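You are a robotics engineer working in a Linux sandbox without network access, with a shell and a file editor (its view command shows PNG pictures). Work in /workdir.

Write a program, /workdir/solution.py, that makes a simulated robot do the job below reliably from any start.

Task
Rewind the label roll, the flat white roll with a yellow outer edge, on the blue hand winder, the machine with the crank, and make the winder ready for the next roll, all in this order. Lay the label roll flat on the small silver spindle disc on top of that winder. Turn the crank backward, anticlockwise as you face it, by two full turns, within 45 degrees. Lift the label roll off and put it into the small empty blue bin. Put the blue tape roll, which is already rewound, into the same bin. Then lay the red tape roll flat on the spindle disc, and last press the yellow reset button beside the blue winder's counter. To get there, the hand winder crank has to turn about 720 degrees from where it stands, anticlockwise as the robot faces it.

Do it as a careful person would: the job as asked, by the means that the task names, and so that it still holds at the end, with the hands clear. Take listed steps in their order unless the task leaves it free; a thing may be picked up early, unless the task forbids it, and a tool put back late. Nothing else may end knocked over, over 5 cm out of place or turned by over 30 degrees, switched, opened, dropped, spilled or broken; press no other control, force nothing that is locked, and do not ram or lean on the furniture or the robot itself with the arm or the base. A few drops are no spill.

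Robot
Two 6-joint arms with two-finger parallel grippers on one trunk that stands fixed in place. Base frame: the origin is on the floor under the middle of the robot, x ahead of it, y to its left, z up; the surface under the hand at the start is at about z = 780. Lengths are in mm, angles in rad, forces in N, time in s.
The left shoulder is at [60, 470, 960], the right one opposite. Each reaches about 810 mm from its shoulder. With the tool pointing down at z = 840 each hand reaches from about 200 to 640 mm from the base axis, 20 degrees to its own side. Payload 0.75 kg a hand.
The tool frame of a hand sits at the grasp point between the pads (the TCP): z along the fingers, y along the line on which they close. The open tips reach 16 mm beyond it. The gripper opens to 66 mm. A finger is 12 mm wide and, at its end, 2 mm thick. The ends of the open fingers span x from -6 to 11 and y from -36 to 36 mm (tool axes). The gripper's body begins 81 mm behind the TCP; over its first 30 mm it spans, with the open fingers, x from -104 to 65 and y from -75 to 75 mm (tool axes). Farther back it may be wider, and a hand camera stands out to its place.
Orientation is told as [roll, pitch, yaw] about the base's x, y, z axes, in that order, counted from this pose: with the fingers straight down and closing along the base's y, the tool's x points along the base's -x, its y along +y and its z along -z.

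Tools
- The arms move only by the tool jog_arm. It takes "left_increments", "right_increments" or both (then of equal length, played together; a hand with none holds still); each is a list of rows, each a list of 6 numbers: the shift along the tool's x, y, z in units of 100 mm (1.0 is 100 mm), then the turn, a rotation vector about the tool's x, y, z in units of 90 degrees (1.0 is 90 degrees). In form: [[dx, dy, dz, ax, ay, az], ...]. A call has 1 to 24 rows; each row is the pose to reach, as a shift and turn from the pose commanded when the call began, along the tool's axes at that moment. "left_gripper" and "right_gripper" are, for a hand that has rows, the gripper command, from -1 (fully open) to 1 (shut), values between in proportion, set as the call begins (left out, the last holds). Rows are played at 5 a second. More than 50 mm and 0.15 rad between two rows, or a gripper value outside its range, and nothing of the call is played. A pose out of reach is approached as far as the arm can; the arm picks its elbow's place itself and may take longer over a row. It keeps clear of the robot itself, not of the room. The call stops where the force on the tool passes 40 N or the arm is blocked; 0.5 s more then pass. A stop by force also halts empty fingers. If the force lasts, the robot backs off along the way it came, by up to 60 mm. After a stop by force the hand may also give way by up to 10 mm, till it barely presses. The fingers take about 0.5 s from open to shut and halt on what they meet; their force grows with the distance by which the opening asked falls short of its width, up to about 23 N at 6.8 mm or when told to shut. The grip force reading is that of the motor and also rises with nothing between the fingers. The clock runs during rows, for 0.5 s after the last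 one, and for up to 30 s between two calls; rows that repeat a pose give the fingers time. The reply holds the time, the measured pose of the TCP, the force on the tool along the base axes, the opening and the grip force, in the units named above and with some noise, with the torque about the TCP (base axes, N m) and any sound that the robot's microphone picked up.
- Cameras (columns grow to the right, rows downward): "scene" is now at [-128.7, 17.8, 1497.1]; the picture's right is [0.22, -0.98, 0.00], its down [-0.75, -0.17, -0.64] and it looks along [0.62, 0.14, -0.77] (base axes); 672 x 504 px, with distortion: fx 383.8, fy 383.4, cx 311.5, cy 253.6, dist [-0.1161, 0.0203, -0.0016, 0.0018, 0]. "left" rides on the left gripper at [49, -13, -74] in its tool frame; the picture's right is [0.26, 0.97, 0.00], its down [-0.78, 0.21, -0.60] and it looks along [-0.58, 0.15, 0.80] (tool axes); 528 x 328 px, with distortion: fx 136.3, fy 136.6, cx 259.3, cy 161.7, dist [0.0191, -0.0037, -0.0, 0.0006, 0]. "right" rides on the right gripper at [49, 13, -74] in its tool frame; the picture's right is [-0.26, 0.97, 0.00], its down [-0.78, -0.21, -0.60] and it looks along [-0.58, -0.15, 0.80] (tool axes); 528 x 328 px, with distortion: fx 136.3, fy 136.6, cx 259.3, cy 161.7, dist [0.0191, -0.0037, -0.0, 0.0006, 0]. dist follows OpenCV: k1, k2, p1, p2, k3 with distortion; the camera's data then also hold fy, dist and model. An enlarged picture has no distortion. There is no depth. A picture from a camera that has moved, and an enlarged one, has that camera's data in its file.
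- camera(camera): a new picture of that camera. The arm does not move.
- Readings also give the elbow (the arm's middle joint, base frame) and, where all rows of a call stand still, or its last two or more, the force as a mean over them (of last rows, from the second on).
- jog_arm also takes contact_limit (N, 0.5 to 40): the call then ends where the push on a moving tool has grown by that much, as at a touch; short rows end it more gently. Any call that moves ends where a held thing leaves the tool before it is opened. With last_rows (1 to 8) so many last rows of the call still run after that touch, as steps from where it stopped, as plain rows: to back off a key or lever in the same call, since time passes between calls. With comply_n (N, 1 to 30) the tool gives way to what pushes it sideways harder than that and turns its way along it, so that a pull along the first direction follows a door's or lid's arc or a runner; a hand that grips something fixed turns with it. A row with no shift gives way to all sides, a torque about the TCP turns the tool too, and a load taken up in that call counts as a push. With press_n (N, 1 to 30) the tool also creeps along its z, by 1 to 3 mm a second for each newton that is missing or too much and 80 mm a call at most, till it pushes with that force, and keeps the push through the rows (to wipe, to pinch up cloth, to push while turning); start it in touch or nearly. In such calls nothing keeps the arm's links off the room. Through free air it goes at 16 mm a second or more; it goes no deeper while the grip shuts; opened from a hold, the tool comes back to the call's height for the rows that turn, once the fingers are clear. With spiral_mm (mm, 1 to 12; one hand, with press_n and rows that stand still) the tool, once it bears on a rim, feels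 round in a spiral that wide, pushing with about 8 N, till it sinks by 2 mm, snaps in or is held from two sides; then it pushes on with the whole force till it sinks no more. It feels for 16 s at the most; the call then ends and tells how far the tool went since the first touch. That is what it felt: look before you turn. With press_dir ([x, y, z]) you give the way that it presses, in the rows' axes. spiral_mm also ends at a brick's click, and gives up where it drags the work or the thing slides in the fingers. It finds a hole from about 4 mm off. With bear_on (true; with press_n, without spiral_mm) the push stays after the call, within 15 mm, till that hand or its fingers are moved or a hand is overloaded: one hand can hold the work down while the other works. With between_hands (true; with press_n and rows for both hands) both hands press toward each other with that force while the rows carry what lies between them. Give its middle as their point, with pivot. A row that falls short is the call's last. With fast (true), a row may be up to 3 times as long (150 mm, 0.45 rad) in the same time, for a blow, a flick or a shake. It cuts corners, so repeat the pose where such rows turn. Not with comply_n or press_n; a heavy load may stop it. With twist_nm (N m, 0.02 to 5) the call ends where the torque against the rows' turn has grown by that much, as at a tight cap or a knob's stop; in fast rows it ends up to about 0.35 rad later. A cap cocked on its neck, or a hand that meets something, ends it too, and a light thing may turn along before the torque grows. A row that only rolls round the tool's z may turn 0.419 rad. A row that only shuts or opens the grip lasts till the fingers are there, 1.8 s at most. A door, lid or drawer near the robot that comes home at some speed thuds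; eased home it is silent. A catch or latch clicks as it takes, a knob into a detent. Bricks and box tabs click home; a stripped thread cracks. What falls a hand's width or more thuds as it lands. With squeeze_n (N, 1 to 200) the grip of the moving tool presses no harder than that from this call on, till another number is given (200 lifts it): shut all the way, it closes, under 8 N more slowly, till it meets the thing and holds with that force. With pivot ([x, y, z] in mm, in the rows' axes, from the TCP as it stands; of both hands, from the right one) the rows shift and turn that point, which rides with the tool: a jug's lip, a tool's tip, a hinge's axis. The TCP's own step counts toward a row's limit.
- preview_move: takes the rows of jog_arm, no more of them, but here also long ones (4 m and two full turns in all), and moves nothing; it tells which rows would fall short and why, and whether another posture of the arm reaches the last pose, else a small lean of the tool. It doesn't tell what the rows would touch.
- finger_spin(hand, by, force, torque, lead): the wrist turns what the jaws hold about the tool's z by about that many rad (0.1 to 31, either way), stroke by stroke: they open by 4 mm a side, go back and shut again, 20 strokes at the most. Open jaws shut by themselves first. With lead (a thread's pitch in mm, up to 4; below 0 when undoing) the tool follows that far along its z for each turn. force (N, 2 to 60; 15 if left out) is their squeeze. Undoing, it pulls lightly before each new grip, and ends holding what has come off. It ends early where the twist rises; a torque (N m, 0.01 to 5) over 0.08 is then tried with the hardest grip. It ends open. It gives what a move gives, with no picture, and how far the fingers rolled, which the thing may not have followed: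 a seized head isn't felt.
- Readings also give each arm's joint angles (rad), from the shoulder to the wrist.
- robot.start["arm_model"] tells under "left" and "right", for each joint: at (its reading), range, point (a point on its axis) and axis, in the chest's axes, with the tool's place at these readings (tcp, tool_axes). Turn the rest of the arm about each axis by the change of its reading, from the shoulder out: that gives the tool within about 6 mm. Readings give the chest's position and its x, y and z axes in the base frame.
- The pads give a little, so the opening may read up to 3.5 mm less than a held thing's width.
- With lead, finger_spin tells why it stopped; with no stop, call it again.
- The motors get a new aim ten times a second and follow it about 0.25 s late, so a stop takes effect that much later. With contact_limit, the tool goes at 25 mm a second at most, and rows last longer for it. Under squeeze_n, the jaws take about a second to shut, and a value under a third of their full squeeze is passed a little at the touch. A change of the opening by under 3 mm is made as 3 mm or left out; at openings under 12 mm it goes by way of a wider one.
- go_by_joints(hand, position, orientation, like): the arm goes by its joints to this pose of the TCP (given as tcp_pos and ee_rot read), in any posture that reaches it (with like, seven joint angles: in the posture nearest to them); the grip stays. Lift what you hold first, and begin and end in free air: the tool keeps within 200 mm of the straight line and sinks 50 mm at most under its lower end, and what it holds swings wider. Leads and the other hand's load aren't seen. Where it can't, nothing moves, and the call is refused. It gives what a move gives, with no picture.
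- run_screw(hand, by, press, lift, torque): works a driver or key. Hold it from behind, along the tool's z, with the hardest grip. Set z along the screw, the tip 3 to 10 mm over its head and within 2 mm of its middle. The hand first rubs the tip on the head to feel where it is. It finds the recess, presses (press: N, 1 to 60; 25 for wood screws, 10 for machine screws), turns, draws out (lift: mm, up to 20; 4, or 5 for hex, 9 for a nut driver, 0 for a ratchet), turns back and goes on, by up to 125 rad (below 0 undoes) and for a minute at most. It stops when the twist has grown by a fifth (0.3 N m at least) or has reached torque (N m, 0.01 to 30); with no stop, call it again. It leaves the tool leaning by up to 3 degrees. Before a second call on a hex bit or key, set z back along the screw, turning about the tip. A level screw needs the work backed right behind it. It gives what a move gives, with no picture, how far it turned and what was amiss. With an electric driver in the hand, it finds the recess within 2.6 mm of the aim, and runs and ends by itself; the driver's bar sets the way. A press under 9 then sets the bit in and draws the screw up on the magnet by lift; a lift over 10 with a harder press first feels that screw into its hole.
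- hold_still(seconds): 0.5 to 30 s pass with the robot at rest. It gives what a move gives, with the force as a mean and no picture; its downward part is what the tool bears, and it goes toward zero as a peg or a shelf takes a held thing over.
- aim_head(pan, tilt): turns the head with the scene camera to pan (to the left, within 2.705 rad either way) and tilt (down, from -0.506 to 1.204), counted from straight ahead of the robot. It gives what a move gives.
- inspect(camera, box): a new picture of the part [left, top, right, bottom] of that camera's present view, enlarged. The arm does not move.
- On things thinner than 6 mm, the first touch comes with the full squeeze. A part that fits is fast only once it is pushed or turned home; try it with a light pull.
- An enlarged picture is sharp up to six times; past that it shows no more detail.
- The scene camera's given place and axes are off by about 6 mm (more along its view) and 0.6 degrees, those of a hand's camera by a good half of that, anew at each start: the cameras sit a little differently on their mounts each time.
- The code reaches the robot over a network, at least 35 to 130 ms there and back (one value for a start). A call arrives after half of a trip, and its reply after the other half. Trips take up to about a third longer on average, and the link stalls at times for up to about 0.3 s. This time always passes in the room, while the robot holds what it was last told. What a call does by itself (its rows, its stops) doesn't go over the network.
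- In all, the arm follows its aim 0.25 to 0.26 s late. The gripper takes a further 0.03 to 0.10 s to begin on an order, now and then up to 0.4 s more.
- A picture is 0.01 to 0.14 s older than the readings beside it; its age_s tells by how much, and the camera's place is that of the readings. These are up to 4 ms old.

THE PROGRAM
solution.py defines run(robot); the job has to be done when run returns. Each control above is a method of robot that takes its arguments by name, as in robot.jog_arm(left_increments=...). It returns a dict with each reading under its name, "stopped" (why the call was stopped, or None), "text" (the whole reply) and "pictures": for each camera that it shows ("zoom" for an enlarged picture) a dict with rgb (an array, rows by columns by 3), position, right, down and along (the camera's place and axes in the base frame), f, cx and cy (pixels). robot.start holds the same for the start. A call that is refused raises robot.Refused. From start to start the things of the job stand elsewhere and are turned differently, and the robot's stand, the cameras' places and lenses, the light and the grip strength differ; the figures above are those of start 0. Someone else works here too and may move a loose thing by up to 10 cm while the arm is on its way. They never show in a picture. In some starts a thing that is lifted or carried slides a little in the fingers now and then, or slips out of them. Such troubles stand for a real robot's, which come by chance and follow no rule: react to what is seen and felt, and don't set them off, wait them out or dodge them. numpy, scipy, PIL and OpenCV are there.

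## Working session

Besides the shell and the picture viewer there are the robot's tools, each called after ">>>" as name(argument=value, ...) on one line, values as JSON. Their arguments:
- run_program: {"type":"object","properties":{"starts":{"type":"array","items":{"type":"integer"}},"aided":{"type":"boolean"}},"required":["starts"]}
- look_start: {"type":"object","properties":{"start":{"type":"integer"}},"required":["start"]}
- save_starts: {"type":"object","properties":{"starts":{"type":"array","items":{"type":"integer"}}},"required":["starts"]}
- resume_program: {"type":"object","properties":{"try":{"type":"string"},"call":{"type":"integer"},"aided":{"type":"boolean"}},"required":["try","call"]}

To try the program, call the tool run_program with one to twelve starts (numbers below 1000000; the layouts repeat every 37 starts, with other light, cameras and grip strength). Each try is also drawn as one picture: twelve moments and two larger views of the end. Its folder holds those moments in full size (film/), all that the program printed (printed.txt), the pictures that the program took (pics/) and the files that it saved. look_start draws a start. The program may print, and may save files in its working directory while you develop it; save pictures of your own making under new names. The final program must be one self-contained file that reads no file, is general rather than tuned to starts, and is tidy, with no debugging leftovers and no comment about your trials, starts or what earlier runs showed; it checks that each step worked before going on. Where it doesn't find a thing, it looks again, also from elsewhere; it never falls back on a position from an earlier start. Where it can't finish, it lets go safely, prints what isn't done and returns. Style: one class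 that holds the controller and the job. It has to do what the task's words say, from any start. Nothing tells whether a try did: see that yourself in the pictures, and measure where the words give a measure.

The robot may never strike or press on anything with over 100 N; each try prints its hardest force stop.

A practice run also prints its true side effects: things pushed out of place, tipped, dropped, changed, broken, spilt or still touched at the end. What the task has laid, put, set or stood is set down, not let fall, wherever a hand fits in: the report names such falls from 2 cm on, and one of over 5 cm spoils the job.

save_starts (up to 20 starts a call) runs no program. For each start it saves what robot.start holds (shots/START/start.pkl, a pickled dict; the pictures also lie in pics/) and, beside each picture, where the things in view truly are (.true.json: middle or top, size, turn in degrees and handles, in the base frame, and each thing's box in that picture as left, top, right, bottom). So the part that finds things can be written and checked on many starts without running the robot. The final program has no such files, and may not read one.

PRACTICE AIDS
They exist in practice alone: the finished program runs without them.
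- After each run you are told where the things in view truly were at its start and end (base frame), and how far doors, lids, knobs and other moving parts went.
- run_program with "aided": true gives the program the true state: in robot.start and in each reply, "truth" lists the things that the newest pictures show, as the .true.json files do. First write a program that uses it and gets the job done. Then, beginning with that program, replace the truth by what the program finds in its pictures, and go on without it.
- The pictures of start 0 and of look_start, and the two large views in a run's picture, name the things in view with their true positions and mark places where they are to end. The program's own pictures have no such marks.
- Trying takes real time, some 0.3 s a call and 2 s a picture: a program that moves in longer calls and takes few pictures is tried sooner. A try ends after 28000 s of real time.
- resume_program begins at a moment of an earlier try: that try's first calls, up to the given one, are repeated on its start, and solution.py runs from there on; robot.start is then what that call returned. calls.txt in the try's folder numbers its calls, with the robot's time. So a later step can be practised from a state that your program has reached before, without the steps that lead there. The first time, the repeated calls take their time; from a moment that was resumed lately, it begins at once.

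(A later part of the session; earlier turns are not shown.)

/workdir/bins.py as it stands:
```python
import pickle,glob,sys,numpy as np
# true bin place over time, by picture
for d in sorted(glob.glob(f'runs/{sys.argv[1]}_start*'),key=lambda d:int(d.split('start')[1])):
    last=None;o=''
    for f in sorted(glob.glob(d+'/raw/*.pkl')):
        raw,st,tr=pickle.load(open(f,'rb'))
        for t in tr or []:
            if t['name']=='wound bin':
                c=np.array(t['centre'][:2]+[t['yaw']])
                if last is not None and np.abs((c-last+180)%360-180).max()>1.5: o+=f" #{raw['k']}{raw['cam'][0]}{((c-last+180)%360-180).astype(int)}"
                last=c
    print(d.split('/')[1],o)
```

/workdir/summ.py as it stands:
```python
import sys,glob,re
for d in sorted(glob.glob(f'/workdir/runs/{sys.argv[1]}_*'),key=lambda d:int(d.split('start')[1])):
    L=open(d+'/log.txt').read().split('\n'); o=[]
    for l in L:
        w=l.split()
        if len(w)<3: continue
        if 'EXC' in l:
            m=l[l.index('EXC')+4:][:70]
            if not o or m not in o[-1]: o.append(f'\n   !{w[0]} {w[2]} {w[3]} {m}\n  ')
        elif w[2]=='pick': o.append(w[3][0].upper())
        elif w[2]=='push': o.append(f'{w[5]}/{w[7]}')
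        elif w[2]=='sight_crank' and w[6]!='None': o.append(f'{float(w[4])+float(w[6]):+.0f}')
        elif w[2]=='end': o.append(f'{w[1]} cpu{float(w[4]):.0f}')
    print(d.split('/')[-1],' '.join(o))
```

>>> run_program(starts=[5,6,7,8,10,11,12,13,15,17,18,19], aided=true)

```text
start 5: the program ran to its end; ended at 563 s after 373 calls; force stops 1, the hardest at 40 N; side effects: none; picture: runs/013_start5/film.png
truly, at the start (base frame, mm): tag roll middle [320.0, -10.0, 793.0], turned -180.0 degrees; hand winder spindle top [690.0, 290.0, 944.0], turned -90.0 degrees; hand winder crank middle [539.0, 290.0, 900.0], turned to -0.0 degrees (shut 0.0, open 360.0); wound bin middle [350.0, -165.0, 815.0], turned -180.0 degrees; tape roll middle [516.0, -55.0, 789.0], turned 75.0 degrees; tape roll middle [556.0, -212.0, 789.0], turned 158.0 degrees; hand winder reset button middle [566.0, 65.0, 860.0], slid to -0.0 (shut 0.0, open 6.0); wire offcut middle [345.0, 160.0, 784.0], turned -1.0 degrees; wire offcut middle [299.0, 295.0, 784.0], turned 58.0 degrees; wire offcut middle [430.0, 57.0, 784.0], turned -111.0 degrees
truly, at the end (base frame, mm): tag roll middle [337.0, -215.0, 797.0], turned -97.0 degrees; hand winder spindle top [690.0, 290.0, 944.0], turned -39.0 degrees; hand winder crank middle [539.0, 285.0, 899.0], turned to -711.5 degrees (shut 0.0, open 360.0); wound bin middle [349.0, -167.0, 815.0], turned 180.0 degrees; tape roll middle [371.0, -131.0, 793.0], turned 90.0 degrees; tape roll middle [690.0, 287.0, 953.0], turned -158.0 degrees; hand winder reset button middle [566.0, 65.0, 860.0], slid to -0.0 (shut 0.0, open 6.0); bobbin middle [386.0, 695.0, 800.0], turned 180.0 degrees; slot liner former power switch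 middle [564.0, -510.0, 842.0], turned to 0.0 degrees (shut 0.0, open 90.0); coil winder start button middle [516.0, 660.0, 845.0], slid to -0.0 (shut 0.0, open 6.0); wire offcut middle [299.0, 295.0, 784.0], turned 58.0 degrees; coil winder reset button middle [516.0, 730.0, 845.0], slid to -0.0 (shut 0.0, open 6.0); bobbin middle [378.0, 780.0, 800.0], turned -154.0 degrees; slot liner former guard middle [688.0, -555.0, 978.0], turned to -0.0 degrees (shut 0.0, open 95.0); slot liner former creasing roller middle [710.0, -550.0, 950.0], turned to 0.0 degrees (shut 0.0, open 360.0); wire offcut middle [345.0, 160.0, 784.0], turned -1.0 degrees
truly, parts that move: hand winder crank turns from 0 (shut) to 360 (open) degrees: -0 at the start, -711.6 to 0.3 on the way, -711.5 at the end; hand winder reset button slides from 0 (shut) to 6 (open) mm: -0 at the start, -0 to 6 on the way, -0 at the end; coil winder start button slides from 0 (shut) to 6 (open) mm: -0 at the start, -0 to -0 on the way, -0 at the end; coil winder reset button slides from 0 (shut) to 6 (open) mm: -0 at the start, -0 to -0 on the way, -0 at the end; hand winder spindle turns from 0 (shut) to 360 (open) degrees: -0 at the start, -4269.5 to 1.6 on the way, -4269.2 at the end; hand winder spindle turns from 0 (shut) to 360 (open) degrees: -0 at the start, -0 to -0 on the way, -0 at the end; slot liner former power switch turns from 0 (shut) to 90 (open) degrees: 0 at the start, 0 to 0 on the way, 0 at the end; slot liner former guard turns from 0 (shut) to 95 (open) degrees: -0 at the start, -0 to -0 on the way, -0 at the end
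A step went wrong: the left hand does not get where it should
The job is done.

start 6: the program ran to its end; ended at 469 s after 320 calls; force stops 0; side effects: none; picture: runs/013_start6/film.png
truly, at the start (base frame, mm): tag roll middle [329.0, 92.0, 793.0], turned 128.0 degrees; hand winder spindle top [690.0, 340.0, 944.0], turned -90.0 degrees; hand winder crank middle [539.0, 340.0, 900.0], turned to -0.0 degrees (shut 0.0, open 360.0); wound bin middle [400.0, -88.0, 815.0], turned -180.0 degrees; tape roll middle [552.0, 47.0, 789.0], turned -4.0 degrees; tape roll middle [643.0, -109.0, 789.0], turned -124.0 degrees; hand winder reset button middle [566.0, 115.0, 860.0], slid to -0.0 (shut 0.0, open 6.0); wire offcut middle [395.0, 237.0, 784.0], turned -1.0 degrees; wire offcut middle [349.0, 372.0, 784.0], turned 58.0 degrees; wire offcut middle [480.0, 134.0, 784.0], turned -111.0 degrees; slot liner former power switch middle [564.0, -460.0, 842.0], turned to 0.0 degrees (shut 0.0, open 90.0); slot liner former guard middle [688.0, -505.0, 978.0], turned to -0.0 degrees (shut 0.0, open 95.0)
truly, at the end (base frame, mm): tag roll middle [390.0, -136.0, 797.0], turned 145.0 degrees; hand winder spindle top [690.0, 340.0, 944.0], turned -111.0 degrees; hand winder crank middle [539.0, 342.0, 900.0], turned to -723.5 degrees (shut 0.0, open 360.0); wound bin middle [400.0, -88.0, 815.0], turned 180.0 degrees; tape roll middle [423.0, -53.0, 793.0], turned -71.0 degrees; tape roll middle [690.0, 344.0, 953.0], turned -5.0 degrees; hand winder reset button middle [566.0, 115.0, 860.0], slid to -0.0 (shut 0.0, open 6.0); wire offcut middle [349.0, 372.0, 784.0], turned 58.0 degrees; slot liner former power switch middle [564.0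, -460.0, 842.0], turned to 0.0 degrees (shut 0.0, open 90.0); bobbin middle [386.0, 745.0, 800.0], turned 180.0 degrees; coil winder start button middle [516.0, 710.0, 845.0], slid to -0.0 (shut 0.0, open 6.0); wire offcut middle [395.0, 237.0, 784.0], turned -1.0 degrees; slot liner former guard middle [688.0, -505.0, 978.0], turned to -0.0 degrees (shut 0.0, open 95.0); coil winder reset button middle [516.0, 780.0, 845.0], slid to -0.0 (shut 0.0, open 6.0); bobbin middle [378.0, 830.0, 800.0], turned -154.0 degrees; slot liner former creasing roller middle [710.0, -500.0, 950.0], turned to 0.0 degrees (shut 0.0, open 360.0)
truly, parts that move: hand winder crank turns from 0 (shut) to 360 (open) degrees: -0 at the start, -723.5 to 0.4 on the way, -723.5 at the end; hand winder reset button slides from 0 (shut) to 6 (open) mm: -0 at the start, -0 to 6 on the way, -0 at the end; slot liner former power switch turns from 0 (shut) to 90 (open) degrees: 0 at the start, 0 to 0 on the way, 0 at the end; slot liner former guard turns from 0 (shut) to 95 (open) degrees: -0 at the start, -0 to -0 on the way, -0 at the end; coil winder start button slides from 0 (shut) to 6 (open) mm: -0 at the start, -0 to -0 on the way, -0 at the end; coil winder reset button slides from 0 (shut) to 6 (open) mm: -0 at the start, -0 to -0 on the way, -0 at the end; hand winder spindle turns from 0 (shut) to 360 (open) degrees: -0 at the start, -4341.2 to 2.6 on the way, -4341.2 at the end; hand winder spindle turns from 0 (shut) to 360 (open) degrees: -0 at the start, -0 to -0 on the way, -0 at the end
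The job is done.

start 7: the program ran to its end; ended at 540 s after 360 calls; force stops 1, the hardest at 40 N; side effects: none; picture: runs/013_start7/film.png
truly, at the start (base frame, mm): tag roll middle [332.0, 14.0, 793.0], turned 136.0 degrees; hand winder spindle top [690.0, 290.0, 944.0], turned -90.0 degrees; hand winder crank middle [539.0, 290.0, 900.0], turned to -0.0 degrees (shut 0.0, open 360.0); wound bin middle [360.0, -165.0, 815.0], turned 180.0 degrees; tape roll middle [506.0, -65.0, 789.0], turned 8.0 degrees; tape roll middle [583.0, -190.0, 789.0], turned -24.0 degrees; hand winder reset button middle [566.0, 65.0, 860.0], slid to -0.0 (shut 0.0, open 6.0); wire offcut middle [355.0, 160.0, 784.0], turned -1.0 degrees; wire offcut middle [309.0, 295.0, 784.0], turned 57.0 degrees; wire offcut middle [440.0, 57.0, 784.0], turned -111.0 degrees
truly, at the end (base frame, mm): tag roll middle [383.0, -236.0, 797.0], turned 57.0 degrees; hand winder spindle top [690.0, 290.0, 944.0], turned -70.0 degrees; hand winder crank middle [539.0, 288.0, 900.0], turned to -716.7 degrees (shut 0.0, open 360.0); wound bin middle [369.0, -208.0, 815.0], turned 170.0 degrees; tape roll middle [352.0, -156.0, 803.0], turned 167.0 degrees; tape roll middle [689.0, 293.0, 953.0], turned 34.0 degrees; hand winder reset button middle [566.0, 65.0, 860.0], slid to -0.0 (shut 0.0, open 6.0); slot liner former power switch middle [564.0, -510.0, 842.0], turned to 0.0 degrees (shut 0.0, open 90.0); bobbin middle [386.0, 695.0, 800.0], turned 180.0 degrees; coil winder start button middle [516.0, 660.0, 845.0], slid to -0.0 (shut 0.0, open 6.0); wire offcut middle [309.0, 295.0, 784.0], turned 57.0 degrees; bobbin middle [378.0, 780.0, 800.0], turned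 -154.0 degrees; slot liner former guard middle [687.0, -555.0, 978.0], turned to -0.0 degrees (shut 0.0, open 95.0); slot liner former creasing roller middle [710.0, -550.0, 950.0], turned to 0.0 degrees (shut 0.0, open 360.0); wire offcut middle [355.0, 160.0, 784.0], turned -1.0 degrees; bobbin middle [391.0, 865.0, 800.0], turned -143.0 degrees
truly, parts that move: hand winder crank turns from 0 (shut) to 360 (open) degrees: -0 at the start, -717.2 to 0.5 on the way, -716.7 at the end; hand winder reset button slides from 0 (shut) to 6 (open) mm: -0 at the start, -0 to 6 on the way, -0 at the end; coil winder start button slides from 0 (shut) to 6 (open) mm: -0 at the start, -0 to -0 on the way, -0 at the end; coil winder reset button slides from 0 (shut) to 6 (open) mm: -0 at the start, -0 to -0 on the way, -0 at the end; hand winder spindle turns from 0 (shut) to 360 (open) degrees: -0 at the start, -4303.2 to 3.3 on the way, -4300.4 at the end; slot liner former power switch turns from 0 (shut) to 90 (open) degrees: 0 at the start, 0 to 0 on the way, 0 at the end; slot liner former guard turns from 0 (shut) to 95 (open) degrees: -0 at the start, -0 to -0 on the way, -0 at the end; hand winder spindle turns from 0 (shut) to 360 (open) degrees: -0 at the start, -0 to -0 on the way, -0 at the end
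A step went wrong: the right camera does not show what it should
The job is done.

start 8: the program ran to its end; ended at 501 s after 344 calls; force stops 1, the hardest at 40 N; side effects: none; picture: runs/013_start8/film.png
truly, at the start (base frame, mm): tag roll middle [370.0, 48.0, 793.0], turned -180.0 degrees; hand winder spindle top [690.0, 290.0, 944.0], turned -90.0 degrees; hand winder crank middle [539.0, 290.0, 900.0], turned to -0.0 degrees (shut 0.0, open 360.0); wound bin middle [389.0, -159.0, 815.0], turned 12.0 degrees; tape roll middle [556.0, -18.0, 789.0], turned 28.0 degrees; tape roll middle [634.0, -169.0, 789.0], turned -144.0 degrees; hand winder reset button middle [566.0, 65.0, 860.0], slid to -0.0 (shut 0.0, open 6.0); wire offcut middle [395.0, 218.0, 784.0], turned -1.0 degrees; wire offcut middle [480.0, 115.0, 784.0], turned -111.0 degrees; wire offcut middle [349.0, 353.0, 784.0], turned 58.0 degrees; hand winder spindle middle [690.0, 290.0, 939.0], turned to -0.0 degrees (shut 0.0, open 360.0)
truly, at the end (base frame, mm): tag roll middle [373.0, -117.0, 797.0], turned -145.0 degrees; hand winder spindle top [690.0, 290.0, 944.0], turned -68.0 degrees; hand winder crank middle [539.0, 288.0, 900.0], turned to -716.3 degrees (shut 0.0, open 360.0); wound bin middle [389.0, -160.0, 815.0], turned 12.0 degrees; tape roll middle [421.0, -190.0, 793.0], turned 66.0 degrees; tape roll middle [691.0, 296.0, 953.0], turned -50.0 degrees; hand winder reset button middle [566.0, 65.0, 860.0], slid to -0.0 (shut 0.0, open 6.0); wire offcut middle [349.0, 353.0, 784.0], turned 58.0 degrees; slot liner former power switch middle [564.0, -510.0, 842.0], turned to 0.0 degrees (shut 0.0, open 90.0); bobbin middle [386.0, 695.0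, 800.0], turned 180.0 degrees; wire offcut middle [395.0, 218.0, 784.0], turned -1.0 degrees; bobbin middle [378.0, 780.0, 800.0], turned -154.0 degrees; slot liner former guard middle [688.0, -555.0, 978.0], turned to -0.0 degrees (shut 0.0, open 95.0); slot liner former creasing roller middle [710.0, -550.0, 950.0], turned to 0.0 degrees (shut 0.0, open 360.0); hand winder spindle middle [690.0, 290.0, 939.0], turned to -4297.9 degrees (shut 0.0, open 360.0); slot lining bench first drawer middle [467.0, -690.0, 627.0], slid to 0.0 (shut 0.0, open 340.0)
truly, parts that move: hand winder crank turns from 0 (shut) to 360 (open) degrees: -0 at the start, -716.3 to 1.1 on the way, -716.3 at the end; hand winder reset button slides from 0 (shut) to 6 (open) mm: -0 at the start, -0 to 6 on the way, -0 at the end; hand winder spindle turns from 0 (shut) to 360 (open) degrees: -0 at the start, -4297.9 to 6.6 on the way, -4297.9 at the end; coil winder start button slides from 0 (shut) to 6 (open) mm: -0 at the start, -0 to -0 on the way, -0 at the end; coil winder reset button slides from 0 (shut) to 6 (open) mm: -0 at the start, -0 to -0 on the way, -0 at the end; slot liner former power switch turns from 0 (shut) to 90 (open) degrees: 0 at the start, 0 to 0 on the way, 0 at the end; slot liner former guard turns from 0 (shut) to 95 (open) degrees: -0 at the start, -0 to -0 on the way, -0 at the end; slot liner former creasing roller turns from 0 (shut) to 360 (open) degrees: 0 at the start, 0 to 0 on the way, 0 at the end
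The job is done.

start 10: the program ran to its end; ended at 559 s after 369 calls; force stops 0; side effects: none; picture: runs/013_start10/film.png
truly, at the start (base frame, mm): tag roll middle [320.0, 90.0, 793.0], turned -180.0 degrees; hand winder spindle top [690.0, 390.0, 944.0], turned -90.0 degrees; hand winder crank middle [539.0, 390.0, 900.0], turned to -0.0 degrees (shut 0.0, open 360.0); wound bin middle [350.0, -65.0, 815.0], turned -180.0 degrees; tape roll middle [558.0, 48.0, 789.0], turned -151.0 degrees; tape roll middle [630.0, -102.0, 789.0], turned -154.0 degrees; hand winder reset button middle [566.0, 165.0, 860.0], slid to -0.0 (shut 0.0, open 6.0); wire offcut middle [345.0, 260.0, 784.0], turned -1.0 degrees; wire offcut middle [430.0, 157.0, 784.0], turned -111.0 degrees; wire offcut middle [299.0, 395.0, 784.0], turned 58.0 degrees; slot liner former power switch middle [564.0, -410.0, 842.0], turned to 0.0 degrees (shut 0.0, open 90.0); slot liner former guard middle [688.0, -455.0, 978.0], turned to -0.0 degrees (shut 0.0, open 95.0)
truly, at the end (base frame, mm): tag roll middle [338.0, -107.0, 797.0], turned -138.0 degrees; hand winder spindle top [690.0, 390.0, 944.0], turned -68.0 degrees; hand winder crank middle [539.0, 388.0, 900.0], turned to -716.4 degrees (shut 0.0, open 360.0); wound bin middle [349.0, -63.0, 815.0], turned -180.0 degrees; tape roll middle [370.0, -27.0, 793.0], turned 157.0 degrees; tape roll middle [690.0, 394.0, 953.0], turned -40.0 degrees; hand winder reset button middle [566.0, 165.0, 860.0], slid to -0.0 (shut 0.0, open 6.0); wire offcut middle [299.0, 395.0, 784.0], turned 58.0 degrees; slot liner former power switch middle [564.0, -410.0, 842.0], turned to 0.0 degrees (shut 0.0, open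 90.0); wire offcut middle [345.0, 260.0, 784.0], turned -1.0 degrees; coil winder start button middle [516.0, 760.0, 845.0], slid to -0.0 (shut 0.0, open 6.0); bobbin middle [386.0, 795.0, 800.0], turned 180.0 degrees; slot liner former guard middle [688.0, -455.0, 978.0], turned to -0.0 degrees (shut 0.0, open 95.0); hand winder spindle middle [690.0, 390.0, 939.0], turned to -4298.3 degrees (shut 0.0, open 360.0); slot liner former creasing roller middle [710.0, -450.0, 950.0], turned to 0.0 degrees (shut 0.0, open 360.0); slot lining bench first drawer middle [467.0, -590.0, 627.0], slid to 0.0 (shut 0.0, open 340.0)
truly, parts that move: hand winder crank turns from 0 (shut) to 360 (open) degrees: -0 at the start, -716.4 to -0 on the way, -716.4 at the end; hand winder reset button slides from 0 (shut) to 6 (open) mm: -0 at the start, -0 to 6 on the way, -0 at the end; slot liner former power switch turns from 0 (shut) to 90 (open) degrees: 0 at the start, 0 to 0 on the way, 0 at the end; slot liner former guard turns from 0 (shut) to 95 (open) degrees: -0 at the start, -0 to -0 on the way, -0 at the end; coil winder start button slides from 0 (shut) to 6 (open) mm: -0 at the start, -0 to -0 on the way, -0 at the end; hand winder spindle turns from 0 (shut) to 360 (open) degrees: -0 at the start, -4298.4 to -0 on the way, -4298.3 at the end; coil winder reset button slides from 0 (shut) to 6 (open) mm: -0 at the start, -0 to -0 on the way, -0 at the end; hand winder spindle turns from 0 (shut) to 360 (open) degrees: -0 at the start, -0 to -0 on the way, -0 at the end
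A step went wrong: the left hand does not get where it should
A step went wrong: the left hand does not get where it should
The job is done.

start 11: the program ran to its end; ended at 502 s after 327 calls; force stops 1, the hardest at 40 N; side effects: none; picture: runs/013_start11/film.png
truly, at the start (base frame, mm): tag roll middle [344.0, 96.0, 793.0], turned -95.0 degrees; hand winder spindle top [690.0, 340.0, 944.0], turned -90.0 degrees; hand winder crank middle [539.0, 340.0, 900.0], turned to -0.0 degrees (shut 0.0, open 360.0); wound bin middle [373.0, -115.0, 815.0], turned -180.0 degrees; tape roll middle [516.0, -6.0, 789.0], turned 75.0 degrees; tape roll middle [540.0, -135.0, 789.0], turned -120.0 degrees; hand winder reset button middle [566.0, 115.0, 860.0], slid to -0.0 (shut 0.0, open 6.0); wire offcut middle [368.0, 210.0, 784.0], turned -1.0 degrees; wire offcut middle [322.0, 345.0, 784.0], turned 58.0 degrees; wire offcut middle [453.0, 107.0, 784.0], turned -111.0 degrees
truly, at the end (base frame, mm): tag roll middle [363.0, -163.0, 797.0], turned 17.0 degrees; hand winder spindle top [690.0, 340.0, 944.0], turned -32.0 degrees; hand winder crank middle [539.0, 334.0, 899.0], turned to -710.3 degrees (shut 0.0, open 360.0); wound bin middle [373.0, -116.0, 815.0], turned -180.0 degrees; tape roll middle [394.0, -79.0, 793.0], turned 58.0 degrees; tape roll middle [690.0, 345.0, 953.0], turned -8.0 degrees; hand winder reset button middle [566.0, 115.0, 860.0], slid to -0.0 (shut 0.0, open 6.0); wire offcut middle [322.0, 345.0, 784.0], turned 58.0 degrees; slot liner former power switch middle [564.0, -460.0, 842.0], turned to 0.0 degrees (shut 0.0, open 90.0); bobbin middle [386.0, 745.0, 800.0], turned 180.0 degrees;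 coil winder start button middle [516.0, 710.0, 845.0], slid to -0.0 (shut 0.0, open 6.0); wire offcut middle [368.0, 210.0, 784.0], turned -1.0 degrees; slot liner former guard middle [688.0, -505.0, 978.0], turned to -0.0 degrees (shut 0.0, open 95.0); slot liner former start button middle [566.0, -750.0, 848.0], slid to -0.0 (shut 0.0, open 6.0); coil winder reset button middle [516.0, 780.0, 845.0], slid to -0.0 (shut 0.0, open 6.0); slot liner former creasing roller middle [710.0, -500.0, 950.0], turned to 0.0 degrees (shut 0.0, open 360.0)
truly, parts that move: hand winder crank turns from 0 (shut) to 360 (open) degrees: -0 at the start, -710.3 to -0 on the way, -710.3 at the end; hand winder reset button slides from 0 (shut) to 6 (open) mm: -0 at the start, -0 to 6 on the way, -0 at the end; coil winder start button slides from 0 (shut) to 6 (open) mm: -0 at the start, -0 to -0 on the way, -0 at the end; coil winder reset button slides from 0 (shut) to 6 (open) mm: -0 at the start, -0 to -0 on the way, -0 at the end; hand winder spindle turns from 0 (shut) to 360 (open) degrees: -0 at the start, -4261.6 to -0 on the way, -4261.6 at the end; slot liner former power switch turns from 0 (shut) to 90 (open) degrees: 0 at the start, 0 to 0 on the way, 0 at the end; slot liner former guard turns from 0 (shut) to 95 (open) degrees: -0 at the start, -0 to -0 on the way, -0 at the end; slot liner former start button slides from 0 (shut) to 6 (open) mm: -0 at the start, -0 to -0 on the way, -0 at the end
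The job is done.

start 12: the program ran to its end; ended at 510 s after 348 calls; force stops 0; side effects: none; picture: runs/013_start12/film.png
truly, at the start (base frame, mm): tag roll middle [317.0, 82.0, 793.0], turned -103.0 degrees; hand winder spindle top [690.0, 340.0, 944.0], turned -90.0 degrees; hand winder crank middle [539.0, 340.0, 900.0], turned to -0.0 degrees (shut 0.0, open 360.0); wound bin middle [394.0, -121.0, 815.0], turned 90.0 degrees; tape roll middle [548.0, -18.0, 789.0], turned -90.0 degrees; tape roll middle [569.0, -126.0, 789.0], turned -57.0 degrees; hand winder reset button middle [566.0, 115.0, 860.0], slid to -0.0 (shut 0.0, open 6.0); wire offcut middle [415.0, 210.0, 784.0], turned -1.0 degrees; wire offcut middle [369.0, 345.0, 784.0], turned 58.0 degrees; slot liner former power switch middle [564.0, -460.0, 842.0], turned to 0.0 degrees (shut 0.0, open 90.0); slot liner former guard middle [688.0, -505.0, 978.0], turned to -0.0 degrees (shut 0.0, open 95.0); wire offcut middle [500.0, 107.0, 784.0], turned -111.0 degrees
truly, at the end (base frame, mm): tag roll middle [351.0, -101.0, 797.0], turned -69.0 degrees; hand winder spindle top [690.0, 340.0, 944.0], turned -66.0 degrees; hand winder crank middle [539.0, 338.0, 900.0], turned to -716.0 degrees (shut 0.0, open 360.0); wound bin middle [394.0, -121.0, 815.0], turned 90.0 degrees; tape roll middle [429.0, -138.0, 793.0], turned -138.0 degrees; tape roll middle [685.0, 338.0, 953.0], turned -34.0 degrees; hand winder reset button middle [566.0, 115.0, 860.0], slid to -0.0 (shut 0.0, open 6.0); wire offcut middle [369.0, 345.0, 784.0], turned 58.0 degrees; slot liner former power switch middle [564.0, -460.0, 842.0], turned to 0.0 degrees (shut 0.0, open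 90.0); bobbin middle [386.0, 745.0, 800.0], turned 180.0 degrees; coil winder start button middle [516.0, 710.0, 845.0], slid to -0.0 (shut 0.0, open 6.0); slot liner former guard middle [688.0, -505.0, 978.0], turned to -0.0 degrees (shut 0.0, open 95.0); wire offcut middle [415.0, 210.0, 784.0], turned -1.0 degrees; slot liner former start button middle [566.0, -750.0, 848.0], slid to -0.0 (shut 0.0, open 6.0); coil winder reset button middle [516.0, 780.0, 845.0], slid to -0.0 (shut 0.0, open 6.0); slot liner former creasing roller middle [710.0, -500.0, 950.0], turned to 0.0 degrees (shut 0.0, open 360.0)
truly, parts that move: hand winder crank turns from 0 (shut) to 360 (open) degrees: -0 at the start, -716 to 0.2 on the way, -716 at the end; hand winder reset button slides from 0 (shut) to 6 (open) mm: -0 at the start, -0 to 6 on the way, -0 at the end; slot liner former power switch turns from 0 (shut) to 90 (open) degrees: 0 at the start, 0 to 0 on the way, 0 at the end; slot liner former guard turns from 0 (shut) to 95 (open) degrees: -0 at the start, -0 to -0 on the way, -0 at the end; coil winder start button slides from 0 (shut) to 6 (open) mm: -0 at the start, -0 to -0 on the way, -0 at the end; coil winder reset button slides from 0 (shut) to 6 (open) mm: -0 at the start, -0 to -0 on the way, -0 at the end; hand winder spindle turns from 0 (shut) to 360 (open) degrees: -0 at the start, -4295.7 to 1.3 on the way, -4295.7 at the end; slot liner former start button slides from 0 (shut) to 6 (open) mm: -0 at the start, -0 to -0 on the way, -0 at the end
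The job is done.

start 13: the program ran to its end; ended at 522 s after 365 calls; force stops 0; side effects: none; picture: runs/013_start13/film.png
truly, at the start (base frame, mm): tag roll middle [389.0, 34.0, 793.0], turned -93.0 degrees; hand winder spindle top [690.0, 290.0, 944.0], turned -90.0 degrees; hand winder crank middle [539.0, 290.0, 900.0], turned to -0.0 degrees (shut 0.0, open 360.0); wound bin middle [379.0, -161.0, 815.0], turned 71.0 degrees; tape roll middle [564.0, -37.0, 789.0], turned 93.0 degrees; tape roll middle [638.0, -208.0, 789.0], turned -147.0 degrees; hand winder reset button middle [566.0, 65.0, 860.0], slid to -0.0 (shut 0.0, open 6.0); wire offcut middle [395.0, 209.0, 784.0], turned -1.0 degrees; wire offcut middle [349.0, 344.0, 784.0], turned 58.0 degrees; slot liner former power switch middle [564.0, -510.0, 842.0], turned to 0.0 degrees (shut 0.0, open 90.0); wire offcut middle [480.0, 106.0, 784.0], turned -111.0 degrees; slot liner former guard middle [688.0, -555.0, 978.0], turned to -0.0 degrees (shut 0.0, open 95.0)
truly, at the end (base frame, mm): tag roll middle [335.0, -152.0, 797.0], turned -57.0 degrees; hand winder spindle top [690.0, 290.0, 944.0], turned -55.0 degrees; hand winder crank middle [539.0, 286.0, 900.0], turned to -714.1 degrees (shut 0.0, open 360.0); wound bin middle [379.0, -161.0, 815.0], turned 71.0 degrees; tape roll middle [422.0, -154.0, 793.0], turned 36.0 degrees; tape roll middle [687.0, 287.0, 953.0], turned -160.0 degrees; hand winder reset button middle [566.0, 65.0, 860.0], slid to -0.0 (shut 0.0, open 6.0); wire offcut middle [349.0, 344.0, 784.0], turned 58.0 degrees; slot liner former power switch middle [564.0, -510.0, 842.0], turned to 0.0 degrees (shut 0.0, open 90.0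); bobbin middle [386.0, 695.0, 800.0], turned 180.0 degrees; coil winder start button middle [516.0, 660.0, 845.0], slid to -0.0 (shut 0.0, open 6.0); bobbin middle [378.0, 780.0, 800.0], turned -154.0 degrees; slot liner former guard middle [688.0, -555.0, 978.0], turned to -0.0 degrees (shut 0.0, open 95.0); wire offcut middle [395.0, 209.0, 784.0], turned -1.0 degrees; slot liner former creasing roller middle [710.0, -550.0, 950.0], turned to 0.0 degrees (shut 0.0, open 360.0); bobbin middle [391.0, 865.0, 800.0], turned -143.0 degrees
truly, parts that move: hand winder crank turns from 0 (shut) to 360 (open) degrees: -0 at the start, -714.3 to -0 on the way, -714.1 at the end; hand winder reset button slides from 0 (shut) to 6 (open) mm: -0 at the start, -0 to 6 on the way, -0 at the end; slot liner former power switch turns from 0 (shut) to 90 (open) degrees: 0 at the start, 0 to 0 on the way, 0 at the end; slot liner former guard turns from 0 (shut) to 95 (open) degrees: -0 at the start, -0 to -0 on the way, -0 at the end; coil winder start button slides from 0 (shut) to 6 (open) mm: -0 at the start, -0 to -0 on the way, -0 at the end; coil winder reset button slides from 0 (shut) to 6 (open) mm: -0 at the start, -0 to -0 on the way, -0 at the end; hand winder spindle turns from 0 (shut) to 360 (open) degrees: -0 at the start, -4286 to -0 on the way, -4284.6 at the end; slot liner former creasing roller turns from 0 (shut) to 360 (open) degrees: 0 at the start, 0 to 0 on the way, 0 at the end
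A step went wrong: stopped in row 6 (right hand): the held thing left the tool; the commanded pose is now the measured one
The job is done.

start 15: the program ran to its end; ended at 473 s after 320 calls; force stops 0; side effects: none; picture: runs/013_start15/film.png
truly, at the start (base frame, mm): tag roll middle [323.0, 135.0, 793.0], turned 26.0 degrees; hand winder spindle top [690.0, 390.0, 944.0], turned -90.0 degrees; hand winder crank middle [539.0, 390.0, 900.0], turned to -0.0 degrees (shut 0.0, open 360.0); wound bin middle [343.0, -66.0, 815.0], turned 172.0 degrees; tape roll middle [529.0, 13.0, 789.0], turned -97.0 degrees; tape roll middle [635.0, -79.0, 789.0], turned 87.0 degrees; hand winder reset button middle [566.0, 165.0, 860.0], slid to -0.0 (shut 0.0, open 6.0); wire offcut middle [367.0, 260.0, 784.0], turned -1.0 degrees; wire offcut middle [321.0, 395.0, 784.0], turned 58.0 degrees; slot liner former power switch middle [564.0, -410.0, 842.0], turned to 0.0 degrees (shut 0.0, open 90.0); slot liner former guard middle [688.0, -455.0, 978.0], turned to -0.0 degrees (shut 0.0, open 95.0); wire offcut middle [452.0, 157.0, 784.0], turned -111.0 degrees
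truly, at the end (base frame, mm): tag roll middle [328.0, -112.0, 797.0], turned 107.0 degrees; hand winder spindle top [690.0, 390.0, 944.0], turned -73.0 degrees; hand winder crank middle [539.0, 388.0, 900.0], turned to -717.1 degrees (shut 0.0, open 360.0); wound bin middle [343.0, -66.0, 815.0], turned 172.0 degrees; tape roll middle [373.0, -33.0, 793.0], turned -142.0 degrees; tape roll middle [692.0, 399.0, 953.0], turned 160.0 degrees; hand winder reset button middle [566.0, 165.0, 860.0], slid to -0.0 (shut 0.0, open 6.0); wire offcut middle [321.0, 395.0, 784.0], turned 58.0 degrees; slot liner former power switch middle [564.0, -410.0, 842.0], turned to 0.0 degrees (shut 0.0, open 90.0); wire offcut middle [367.0, 260.0, 784.0], turned -1.0 degrees; slot liner former guard middle [688.0, -455.0, 978.0], turned to -0.0 degrees (shut 0.0, open 95.0); coil winder start button middle [516.0, 760.0, 845.0], slid to -0.0 (shut 0.0, open 6.0); bobbin middle [386.0, 795.0, 800.0], turned 180.0 degrees; hand winder spindle middle [690.0, 390.0, 939.0], turned to -4302.5 degrees (shut 0.0, open 360.0); slot liner former creasing roller middle [710.0, -450.0, 950.0], turned to 0.0 degrees (shut 0.0, open 360.0); slot lining bench first drawer middle [467.0, -590.0, 627.0], slid to 0.0 (shut 0.0, open 340.0)
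truly, parts that move: hand winder crank turns from 0 (shut) to 360 (open) degrees: -0 at the start, -717.1 to -0 on the way, -717.1 at the end; hand winder reset button slides from 0 (shut) to 6 (open) mm: -0 at the start, -0 to 6 on the way, -0 at the end; slot liner former power switch turns from 0 (shut) to 90 (open) degrees: 0 at the start, 0 to 0 on the way, 0 at the end; slot liner former guard turns from 0 (shut) to 95 (open) degrees: -0 at the start, -0 to -0 on the way, -0 at the end; coil winder start button slides from 0 (shut) to 6 (open) mm: -0 at the start, -0 to -0 on the way, -0 at the end; hand winder spindle turns from 0 (shut) to 360 (open) degrees: -0 at the start, -4302.5 to -0 on the way, -4302.5 at the end; coil winder reset button slides from 0 (shut) to 6 (open) mm: -0 at the start, -0 to -0 on the way, -0 at the end; slot liner former start button slides from 0 (shut) to 6 (open) mm: -0 at the start, -0 to -0 on the way, -0 at the end
The job is done.

start 17: the program ran to its end; ended at 484 s after 335 calls; force stops 2, the hardest at 40 N; side effects: none; picture: runs/013_start17/film.png
truly, at the start (base frame, mm): tag roll middle [324.0, 106.0, 793.0], turned 63.0 degrees; hand winder spindle top [690.0, 390.0, 944.0], turned -90.0 degrees; hand winder crank middle [539.0, 390.0, 900.0], turned to -0.0 degrees (shut 0.0, open 360.0); wound bin middle [364.0, -84.0, 815.0], turned -85.0 degrees; tape roll middle [577.0, 80.0, 789.0], turned 81.0 degrees; tape roll middle [662.0, -107.0, 789.0], turned -52.0 degrees; hand winder reset button middle [566.0, 165.0, 860.0], slid to -0.0 (shut 0.0, open 6.0); wire offcut middle [358.0, 260.0, 784.0], turned -1.0 degrees; slot liner former power switch middle [564.0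, -410.0, 842.0], turned to 0.0 degrees (shut 0.0, open 90.0); wire offcut middle [312.0, 395.0, 784.0], turned 58.0 degrees; slot liner former guard middle [688.0, -455.0, 978.0], turned to -0.0 degrees (shut 0.0, open 95.0)
truly, at the end (base frame, mm): tag roll middle [411.0, -74.0, 797.0], turned 168.0 degrees; hand winder spindle top [690.0, 390.0, 944.0], turned -80.0 degrees; hand winder crank middle [539.0, 389.0, 900.0], turned to -718.3 degrees (shut 0.0, open 360.0); wound bin middle [364.0, -84.0, 815.0], turned -85.0 degrees; tape roll middle [326.0, -71.0, 793.0], turned 62.0 degrees; tape roll middle [688.0, 387.0, 953.0], turned 35.0 degrees; hand winder reset button middle [566.0, 165.0, 860.0], slid to -0.0 (shut 0.0, open 6.0); wire offcut middle [312.0, 395.0, 784.0], turned 58.0 degrees; slot liner former power switch middle [564.0, -410.0, 842.0], turned to 0.0 degrees (shut 0.0, open 90.0); wire offcut middle [358.0, 260.0, 784.0], turned -1.0 degrees; coil winder start button middle [516.0, 760.0, 845.0], slid to -0.0 (shut 0.0, open 6.0); slot liner former guard middle [688.0, -455.0, 978.0], turned to -0.0 degrees (shut 0.0, open 95.0); bobbin middle [386.0, 795.0, 800.0], turned 180.0 degrees; slot liner former creasing roller middle [710.0, -450.0, 950.0], turned to 0.0 degrees (shut 0.0, open 360.0); hand winder spindle middle [690.0, 390.0, 939.0], turned to -4310.0 degrees (shut 0.0, open 360.0); slot lining bench first drawer middle [467.0, -590.0, 627.0], slid to 0.0 (shut 0.0, open 340.0)
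truly, parts that move: hand winder crank turns from 0 (shut) to 360 (open) degrees: -0 at the start, -718.5 to 0.3 on the way, -718.3 at the end; hand winder reset button slides from 0 (shut) to 6 (open) mm: -0 at the start, -0 to 6 on the way, -0 at the end; slot liner former power switch turns from 0 (shut) to 90 (open) degrees: 0 at the start, 0 to 0 on the way, 0 at the end; slot liner former guard turns from 0 (shut) to 95 (open) degrees: -0 at the start, -0 to -0 on the way, -0 at the end; coil winder start button slides from 0 (shut) to 6 (open) mm: -0 at the start, -0 to -0 on the way, -0 at the end; hand winder spindle turns from 0 (shut) to 360 (open) degrees: -0 at the start, -4311.2 to 2 on the way, -4310 at the end; coil winder reset button slides from 0 (shut) to 6 (open) mm: -0 at the start, -0 to -0 on the way, -0 at the end; slot liner former start button slides from 0 (shut) to 6 (open) mm: -0 at the start, -0 to -0 on the way, -0 at the end
A step went wrong: stopped in row 1 (left hand): the force on the tool passed its limit at 40 N (the readings are from after the stop); the commanded pose is now the measured one
The job is done.

start 18: the program ran to its end; ended at 468 s after 319 calls; force stops 1, the hardest at 40 N; side effects: none; picture: runs/013_start18/film.png
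truly, at the start (base frame, mm): tag roll middle [335.0, 44.0, 793.0], turned 83.0 degrees; hand winder spindle top [690.0, 290.0, 944.0], turned -90.0 degrees; hand winder crank middle [539.0, 290.0, 900.0], turned to -0.0 degrees (shut 0.0, open 360.0); wound bin middle [372.0, -135.0, 815.0], turned 89.0 degrees; tape roll middle [532.0, 26.0, 789.0], turned 146.0 degrees; tape roll middle [619.0, -125.0, 789.0], turned 124.0 degrees; hand winder reset button middle [566.0, 65.0, 860.0], slid to -0.0 (shut 0.0, open 6.0); wire offcut middle [352.0, 160.0, 784.0], turned -1.0 degrees; wire offcut middle [306.0, 295.0, 784.0], turned 58.0 degrees; wire offcut middle [437.0, 57.0, 784.0], turned -111.0 degrees; slot liner former power switch middle [564.0, -510.0, 842.0], turned to 0.0 degrees (shut 0.0, open 90.0); slot liner former guard middle [688.0, -555.0, 978.0], turned to -0.0 degrees (shut 0.0, open 95.0); hand winder spindle middle [690.0, 290.0, 939.0], turned to -0.0 degrees (shut 0.0, open 360.0)
truly, at the end (base frame, mm): tag roll middle [326.0, -120.0, 797.0], turned 140.0 degrees; hand winder spindle top [690.0, 290.0, 944.0], turned -85.0 degrees; hand winder crank middle [539.0, 290.0, 900.0], turned to -719.2 degrees (shut 0.0, open 360.0); wound bin middle [354.0, -123.0, 815.0], turned 95.0 degrees; tape roll middle [390.0, -138.0, 810.0], turned 88.0 degrees; tape roll middle [688.0, 289.0, 953.0], turned -168.0 degrees; hand winder reset button middle [566.0, 65.0, 860.0], slid to -0.0 (shut 0.0, open 6.0); slot liner former power switch middle [564.0, -510.0, 842.0], turned to 0.0 degrees (shut 0.0, open 90.0); wire offcut middle [306.0, 295.0, 784.0], turned 58.0 degrees; bobbin middle [386.0, 695.0, 800.0], turned 180.0 degrees; coil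 winder start button middle [516.0, 660.0, 845.0], slid to -0.0 (shut 0.0, open 6.0); coil winder reset button middle [516.0, 730.0, 845.0], slid to -0.0 (shut 0.0, open 6.0); slot liner former guard middle [688.0, -555.0, 978.0], turned to -0.0 degrees (shut 0.0, open 95.0); bobbin middle [378.0, 780.0, 800.0], turned -154.0 degrees; slot liner former creasing roller middle [710.0, -550.0, 950.0], turned to 0.0 degrees (shut 0.0, open 360.0); wire offcut middle [352.0, 160.0, 784.0], turned -1.0 degrees
truly, parts that move: hand winder crank turns from 0 (shut) to 360 (open) degrees: -0 at the start, -719.2 to -0 on the way, -719.2 at the end; hand winder reset button slides from 0 (shut) to 6 (open) mm: -0 at the start, -0 to 6 on the way, -0 at the end; slot liner former power switch turns from 0 (shut) to 90 (open) degrees: 0 at the start, 0 to 0 on the way, 0 at the end; slot liner former guard turns from 0 (shut) to 95 (open) degrees: -0 at the start, -0 to -0 on the way, -0 at the end; hand winder spindle turns from 0 (shut) to 360 (open) degrees: -0 at the start, -4315.5 to -0 on the way, -4315.5 at the end; coil winder start button slides from 0 (shut) to 6 (open) mm: -0 at the start, -0 to -0 on the way, -0 at the end; coil winder reset button slides from 0 (shut) to 6 (open) mm: -0 at the start, -0 to -0 on the way, -0 at the end; hand winder spindle turns from 0 (shut) to 360 (open) degrees: -0 at the start, -0 to -0 on the way, -0 at the end
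The job is done.

start 19: the program ran to its end; ended at 460 s after 324 calls; force stops 0; side effects: none; picture: runs/013_start19/film.png
truly, at the start (base frame, mm): tag roll middle [311.0, 109.0, 793.0], turned -167.0 degrees; hand winder spindle top [690.0, 390.0, 944.0], turned -90.0 degrees; hand winder crank middle [539.0, 390.0, 900.0], turned to -0.0 degrees (shut 0.0, open 360.0); wound bin middle [357.0, -65.0, 815.0], turned -180.0 degrees; tape roll middle [497.0, 28.0, 789.0], turned 22.0 degrees; tape roll middle [614.0, -108.0, 789.0], turned 88.0 degrees; hand winder reset button middle [566.0, 165.0, 860.0], slid to -0.0 (shut 0.0, open 6.0); wire offcut middle [352.0, 260.0, 784.0], turned -1.0 degrees; wire offcut middle [306.0, 395.0, 784.0], turned 58.0 degrees; wire offcut middle [437.0, 157.0, 784.0], turned -111.0 degrees; slot liner former power switch middle [564.0, -410.0, 842.0], turned to 0.0 degrees (shut 0.0, open 90.0); slot liner former guard middle [688.0, -455.0, 978.0], turned to -0.0 degrees (shut 0.0, open 95.0)
truly, at the end (base frame, mm): tag roll middle [347.0, -116.0, 797.0], turned -111.0 degrees; hand winder spindle top [690.0, 390.0, 944.0], turned -75.0 degrees; hand winder crank middle [539.0, 388.0, 900.0], turned to -717.5 degrees (shut 0.0, open 360.0); wound bin middle [357.0, -66.0, 815.0], turned 180.0 degrees; tape roll middle [338.0, -29.0, 793.0], turned -33.0 degrees; tape roll middle [691.0, 390.0, 953.0], turned 164.0 degrees; hand winder reset button middle [566.0, 165.0, 860.0], slid to -0.0 (shut 0.0, open 6.0); wire offcut middle [306.0, 395.0, 784.0], turned 58.0 degrees; slot liner former power switch middle [564.0, -410.0, 842.0], turned to 0.0 degrees (shut 0.0, open 90.0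); wire offcut middle [352.0, 260.0, 784.0], turned -1.0 degrees; coil winder start button middle [516.0, 760.0, 845.0], slid to -0.0 (shut 0.0, open 6.0); bobbin middle [386.0, 795.0, 800.0], turned 180.0 degrees; slot liner former guard middle [688.0, -455.0, 978.0], turned to -0.0 degrees (shut 0.0, open 95.0); hand winder spindle middle [690.0, 390.0, 939.0], turned to -4305.0 degrees (shut 0.0, open 360.0); slot liner former creasing roller middle [710.0, -450.0, 950.0], turned to 0.0 degrees (shut 0.0, open 360.0); slot lining bench first drawer middle [467.0, -590.0, 627.0], slid to 0.0 (shut 0.0, open 340.0)
truly, parts that move: hand winder crank turns from 0 (shut) to 360 (open) degrees: -0 at the start, -717.7 to -0 on the way, -717.5 at the end; hand winder reset button slides from 0 (shut) to 6 (open) mm: -0 at the start, -0 to 6 on the way, -0 at the end; slot liner former power switch turns from 0 (shut) to 90 (open) degrees: 0 at the start, 0 to 0 on the way, 0 at the end; slot liner former guard turns from 0 (shut) to 95 (open) degrees: -0 at the start, -0 to -0 on the way, -0 at the end; coil winder start button slides from 0 (shut) to 6 (open) mm: -0 at the start, -0 to -0 on the way, -0 at the end; hand winder spindle turns from 0 (shut) to 360 (open) degrees: -0 at the start, -4306.2 to -0 on the way, -4305 at the end; coil winder reset button slides from 0 (shut) to 6 (open) mm: -0 at the start, -0 to -0 on the way, -0 at the end; hand winder spindle turns from 0 (shut) to 360 (open) degrees: -0 at the start, -0 to -0 on the way, -0 at the end
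The job is done.
```

```bash
cd /workdir; cp job.py v/job_013.py
python3 summ.py 013 | cut -c1-170; python3 bins.py 013 | cut -c1-200
```

```text
013_start5 L 12.0/35 -4 +0 +9 +6 -2 -13 +5 -10 +6 L 
   !c187 put #33 Retry('the left hand does not get where it should') ['[0.47 0.73]']
   16.3/43 L 31.2/53 B 30.8/53 R 16.8/43 R 12.2/35 16.8/20 t563 cpu93
013_start6 L 6.6/35 -2 +1 +2 -2 -3 -0 +10 -6 -4 L 38.7/53 B 33.1/53 R 20.0/43 R 10.9/35 17.3/20 t469 cpu75
013_start7 L 11.9/35 -0 +1 +3 -0 -2 +1 +4 -0 +1 L 16.4/43 L 
   !c202 sight_well #39 Retry('the right camera does not show what it should') ['[0.49 0.53]',
   41.7/53 B 8.5/53 R 12.5/43 R 8.9/35 16.2/20 t540 cpu94
013_start8 L 12.0/35 -1 +1 +1 -3 +2 +2 -0 -4 +1 L 22.2/43 L 25.6/53 B 31.9/53 R 15.8/43 R 9.9/35 16.2/20 t500 cpu83
013_start10 L 9.7/35 -2 +1 +8 +7 +3 +5 +7 +0 -0 L 
   !c185 put #33 Retry('the left hand does not get where it should') ['[0.41 1.00]']
   
   !c201 put #37 Retry('the left hand does not get where it should') ['[0.36 1.00]']
   21.0/53 B 35.5/53 R 14.9/43 R 6.8/35 17.7/20 t559 cpu91
013_start11 L 8.2/35 -3 -1 -0 -5 -1 -1 +1 -0 +1 L 28.3/53 B 35.7/53 R 18.0/43 R 9.7/35 16.5/20 t502 cpu77
013_start12 L 8.8/35 -1 -0 -2 +1 +2 -1 +4 +1 +2 L 21.7/43 L 31.5/53 B 31.9/53 R 17.4/43 R 11.3/35 17.2/20 t510 cpu84
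013_start13 L 10.5/35 +2 +2 +5 +2 +0 +1 +4 +0 -1 L 15.6/43 L 30.4/53 B 28.9/53 R 
   !c276 put #48 Retry('stopped in row 6 (right hand): the held thing left the tool; th
   R 19.2/43 R 10.1/35 16.4/20 t522 cpu90
013_start15 L 7.8/35 +1 +2 +1 +2 -3 +0 -2 -1 +2 L 29.7/53 B 32.8/53 R 17.6/43 R 7.5/35 17.7/20 t473 cpu75
013_start17 L 8.3/35 -4 +1 +3 +0 -2 +3 +4 +2 -1 L 
   !c172 put #33 Retry('stopped in row 1 (left hand): the force on the tool passed its 
   31.0/53 B 31.6/53 R 19.9/43 R 12.7/35 16.3/20 t484 cpu84
013_start18 L 10.3/35 -2 -0 +1 -3 +1 +1 -2 -1 -1 L 32.0/53 B 2.1/53 R 18.5/43 R 6.8/35 14.3/20 t468 cpu77
013_start19 L 8.7/35 -3 +1 +1 -1 -0 +2 -4 -4 +1 L 26.9/53 B 25.0/53 R 18.1/43 R 8.0/35 15.9/20 t460 cpu75
013_start5  #44s[ 0 -3  0]
013_start6 
013_start7  #45s[  9 -47 -10] #51s[0 4 0]
013_start8 
013_start10  #49s[0 3 0]
013_start11 
013_start12 
013_start13 
013_start15 
013_start17 
013_start18  #34s[-19  12   6]
013_start19 
```

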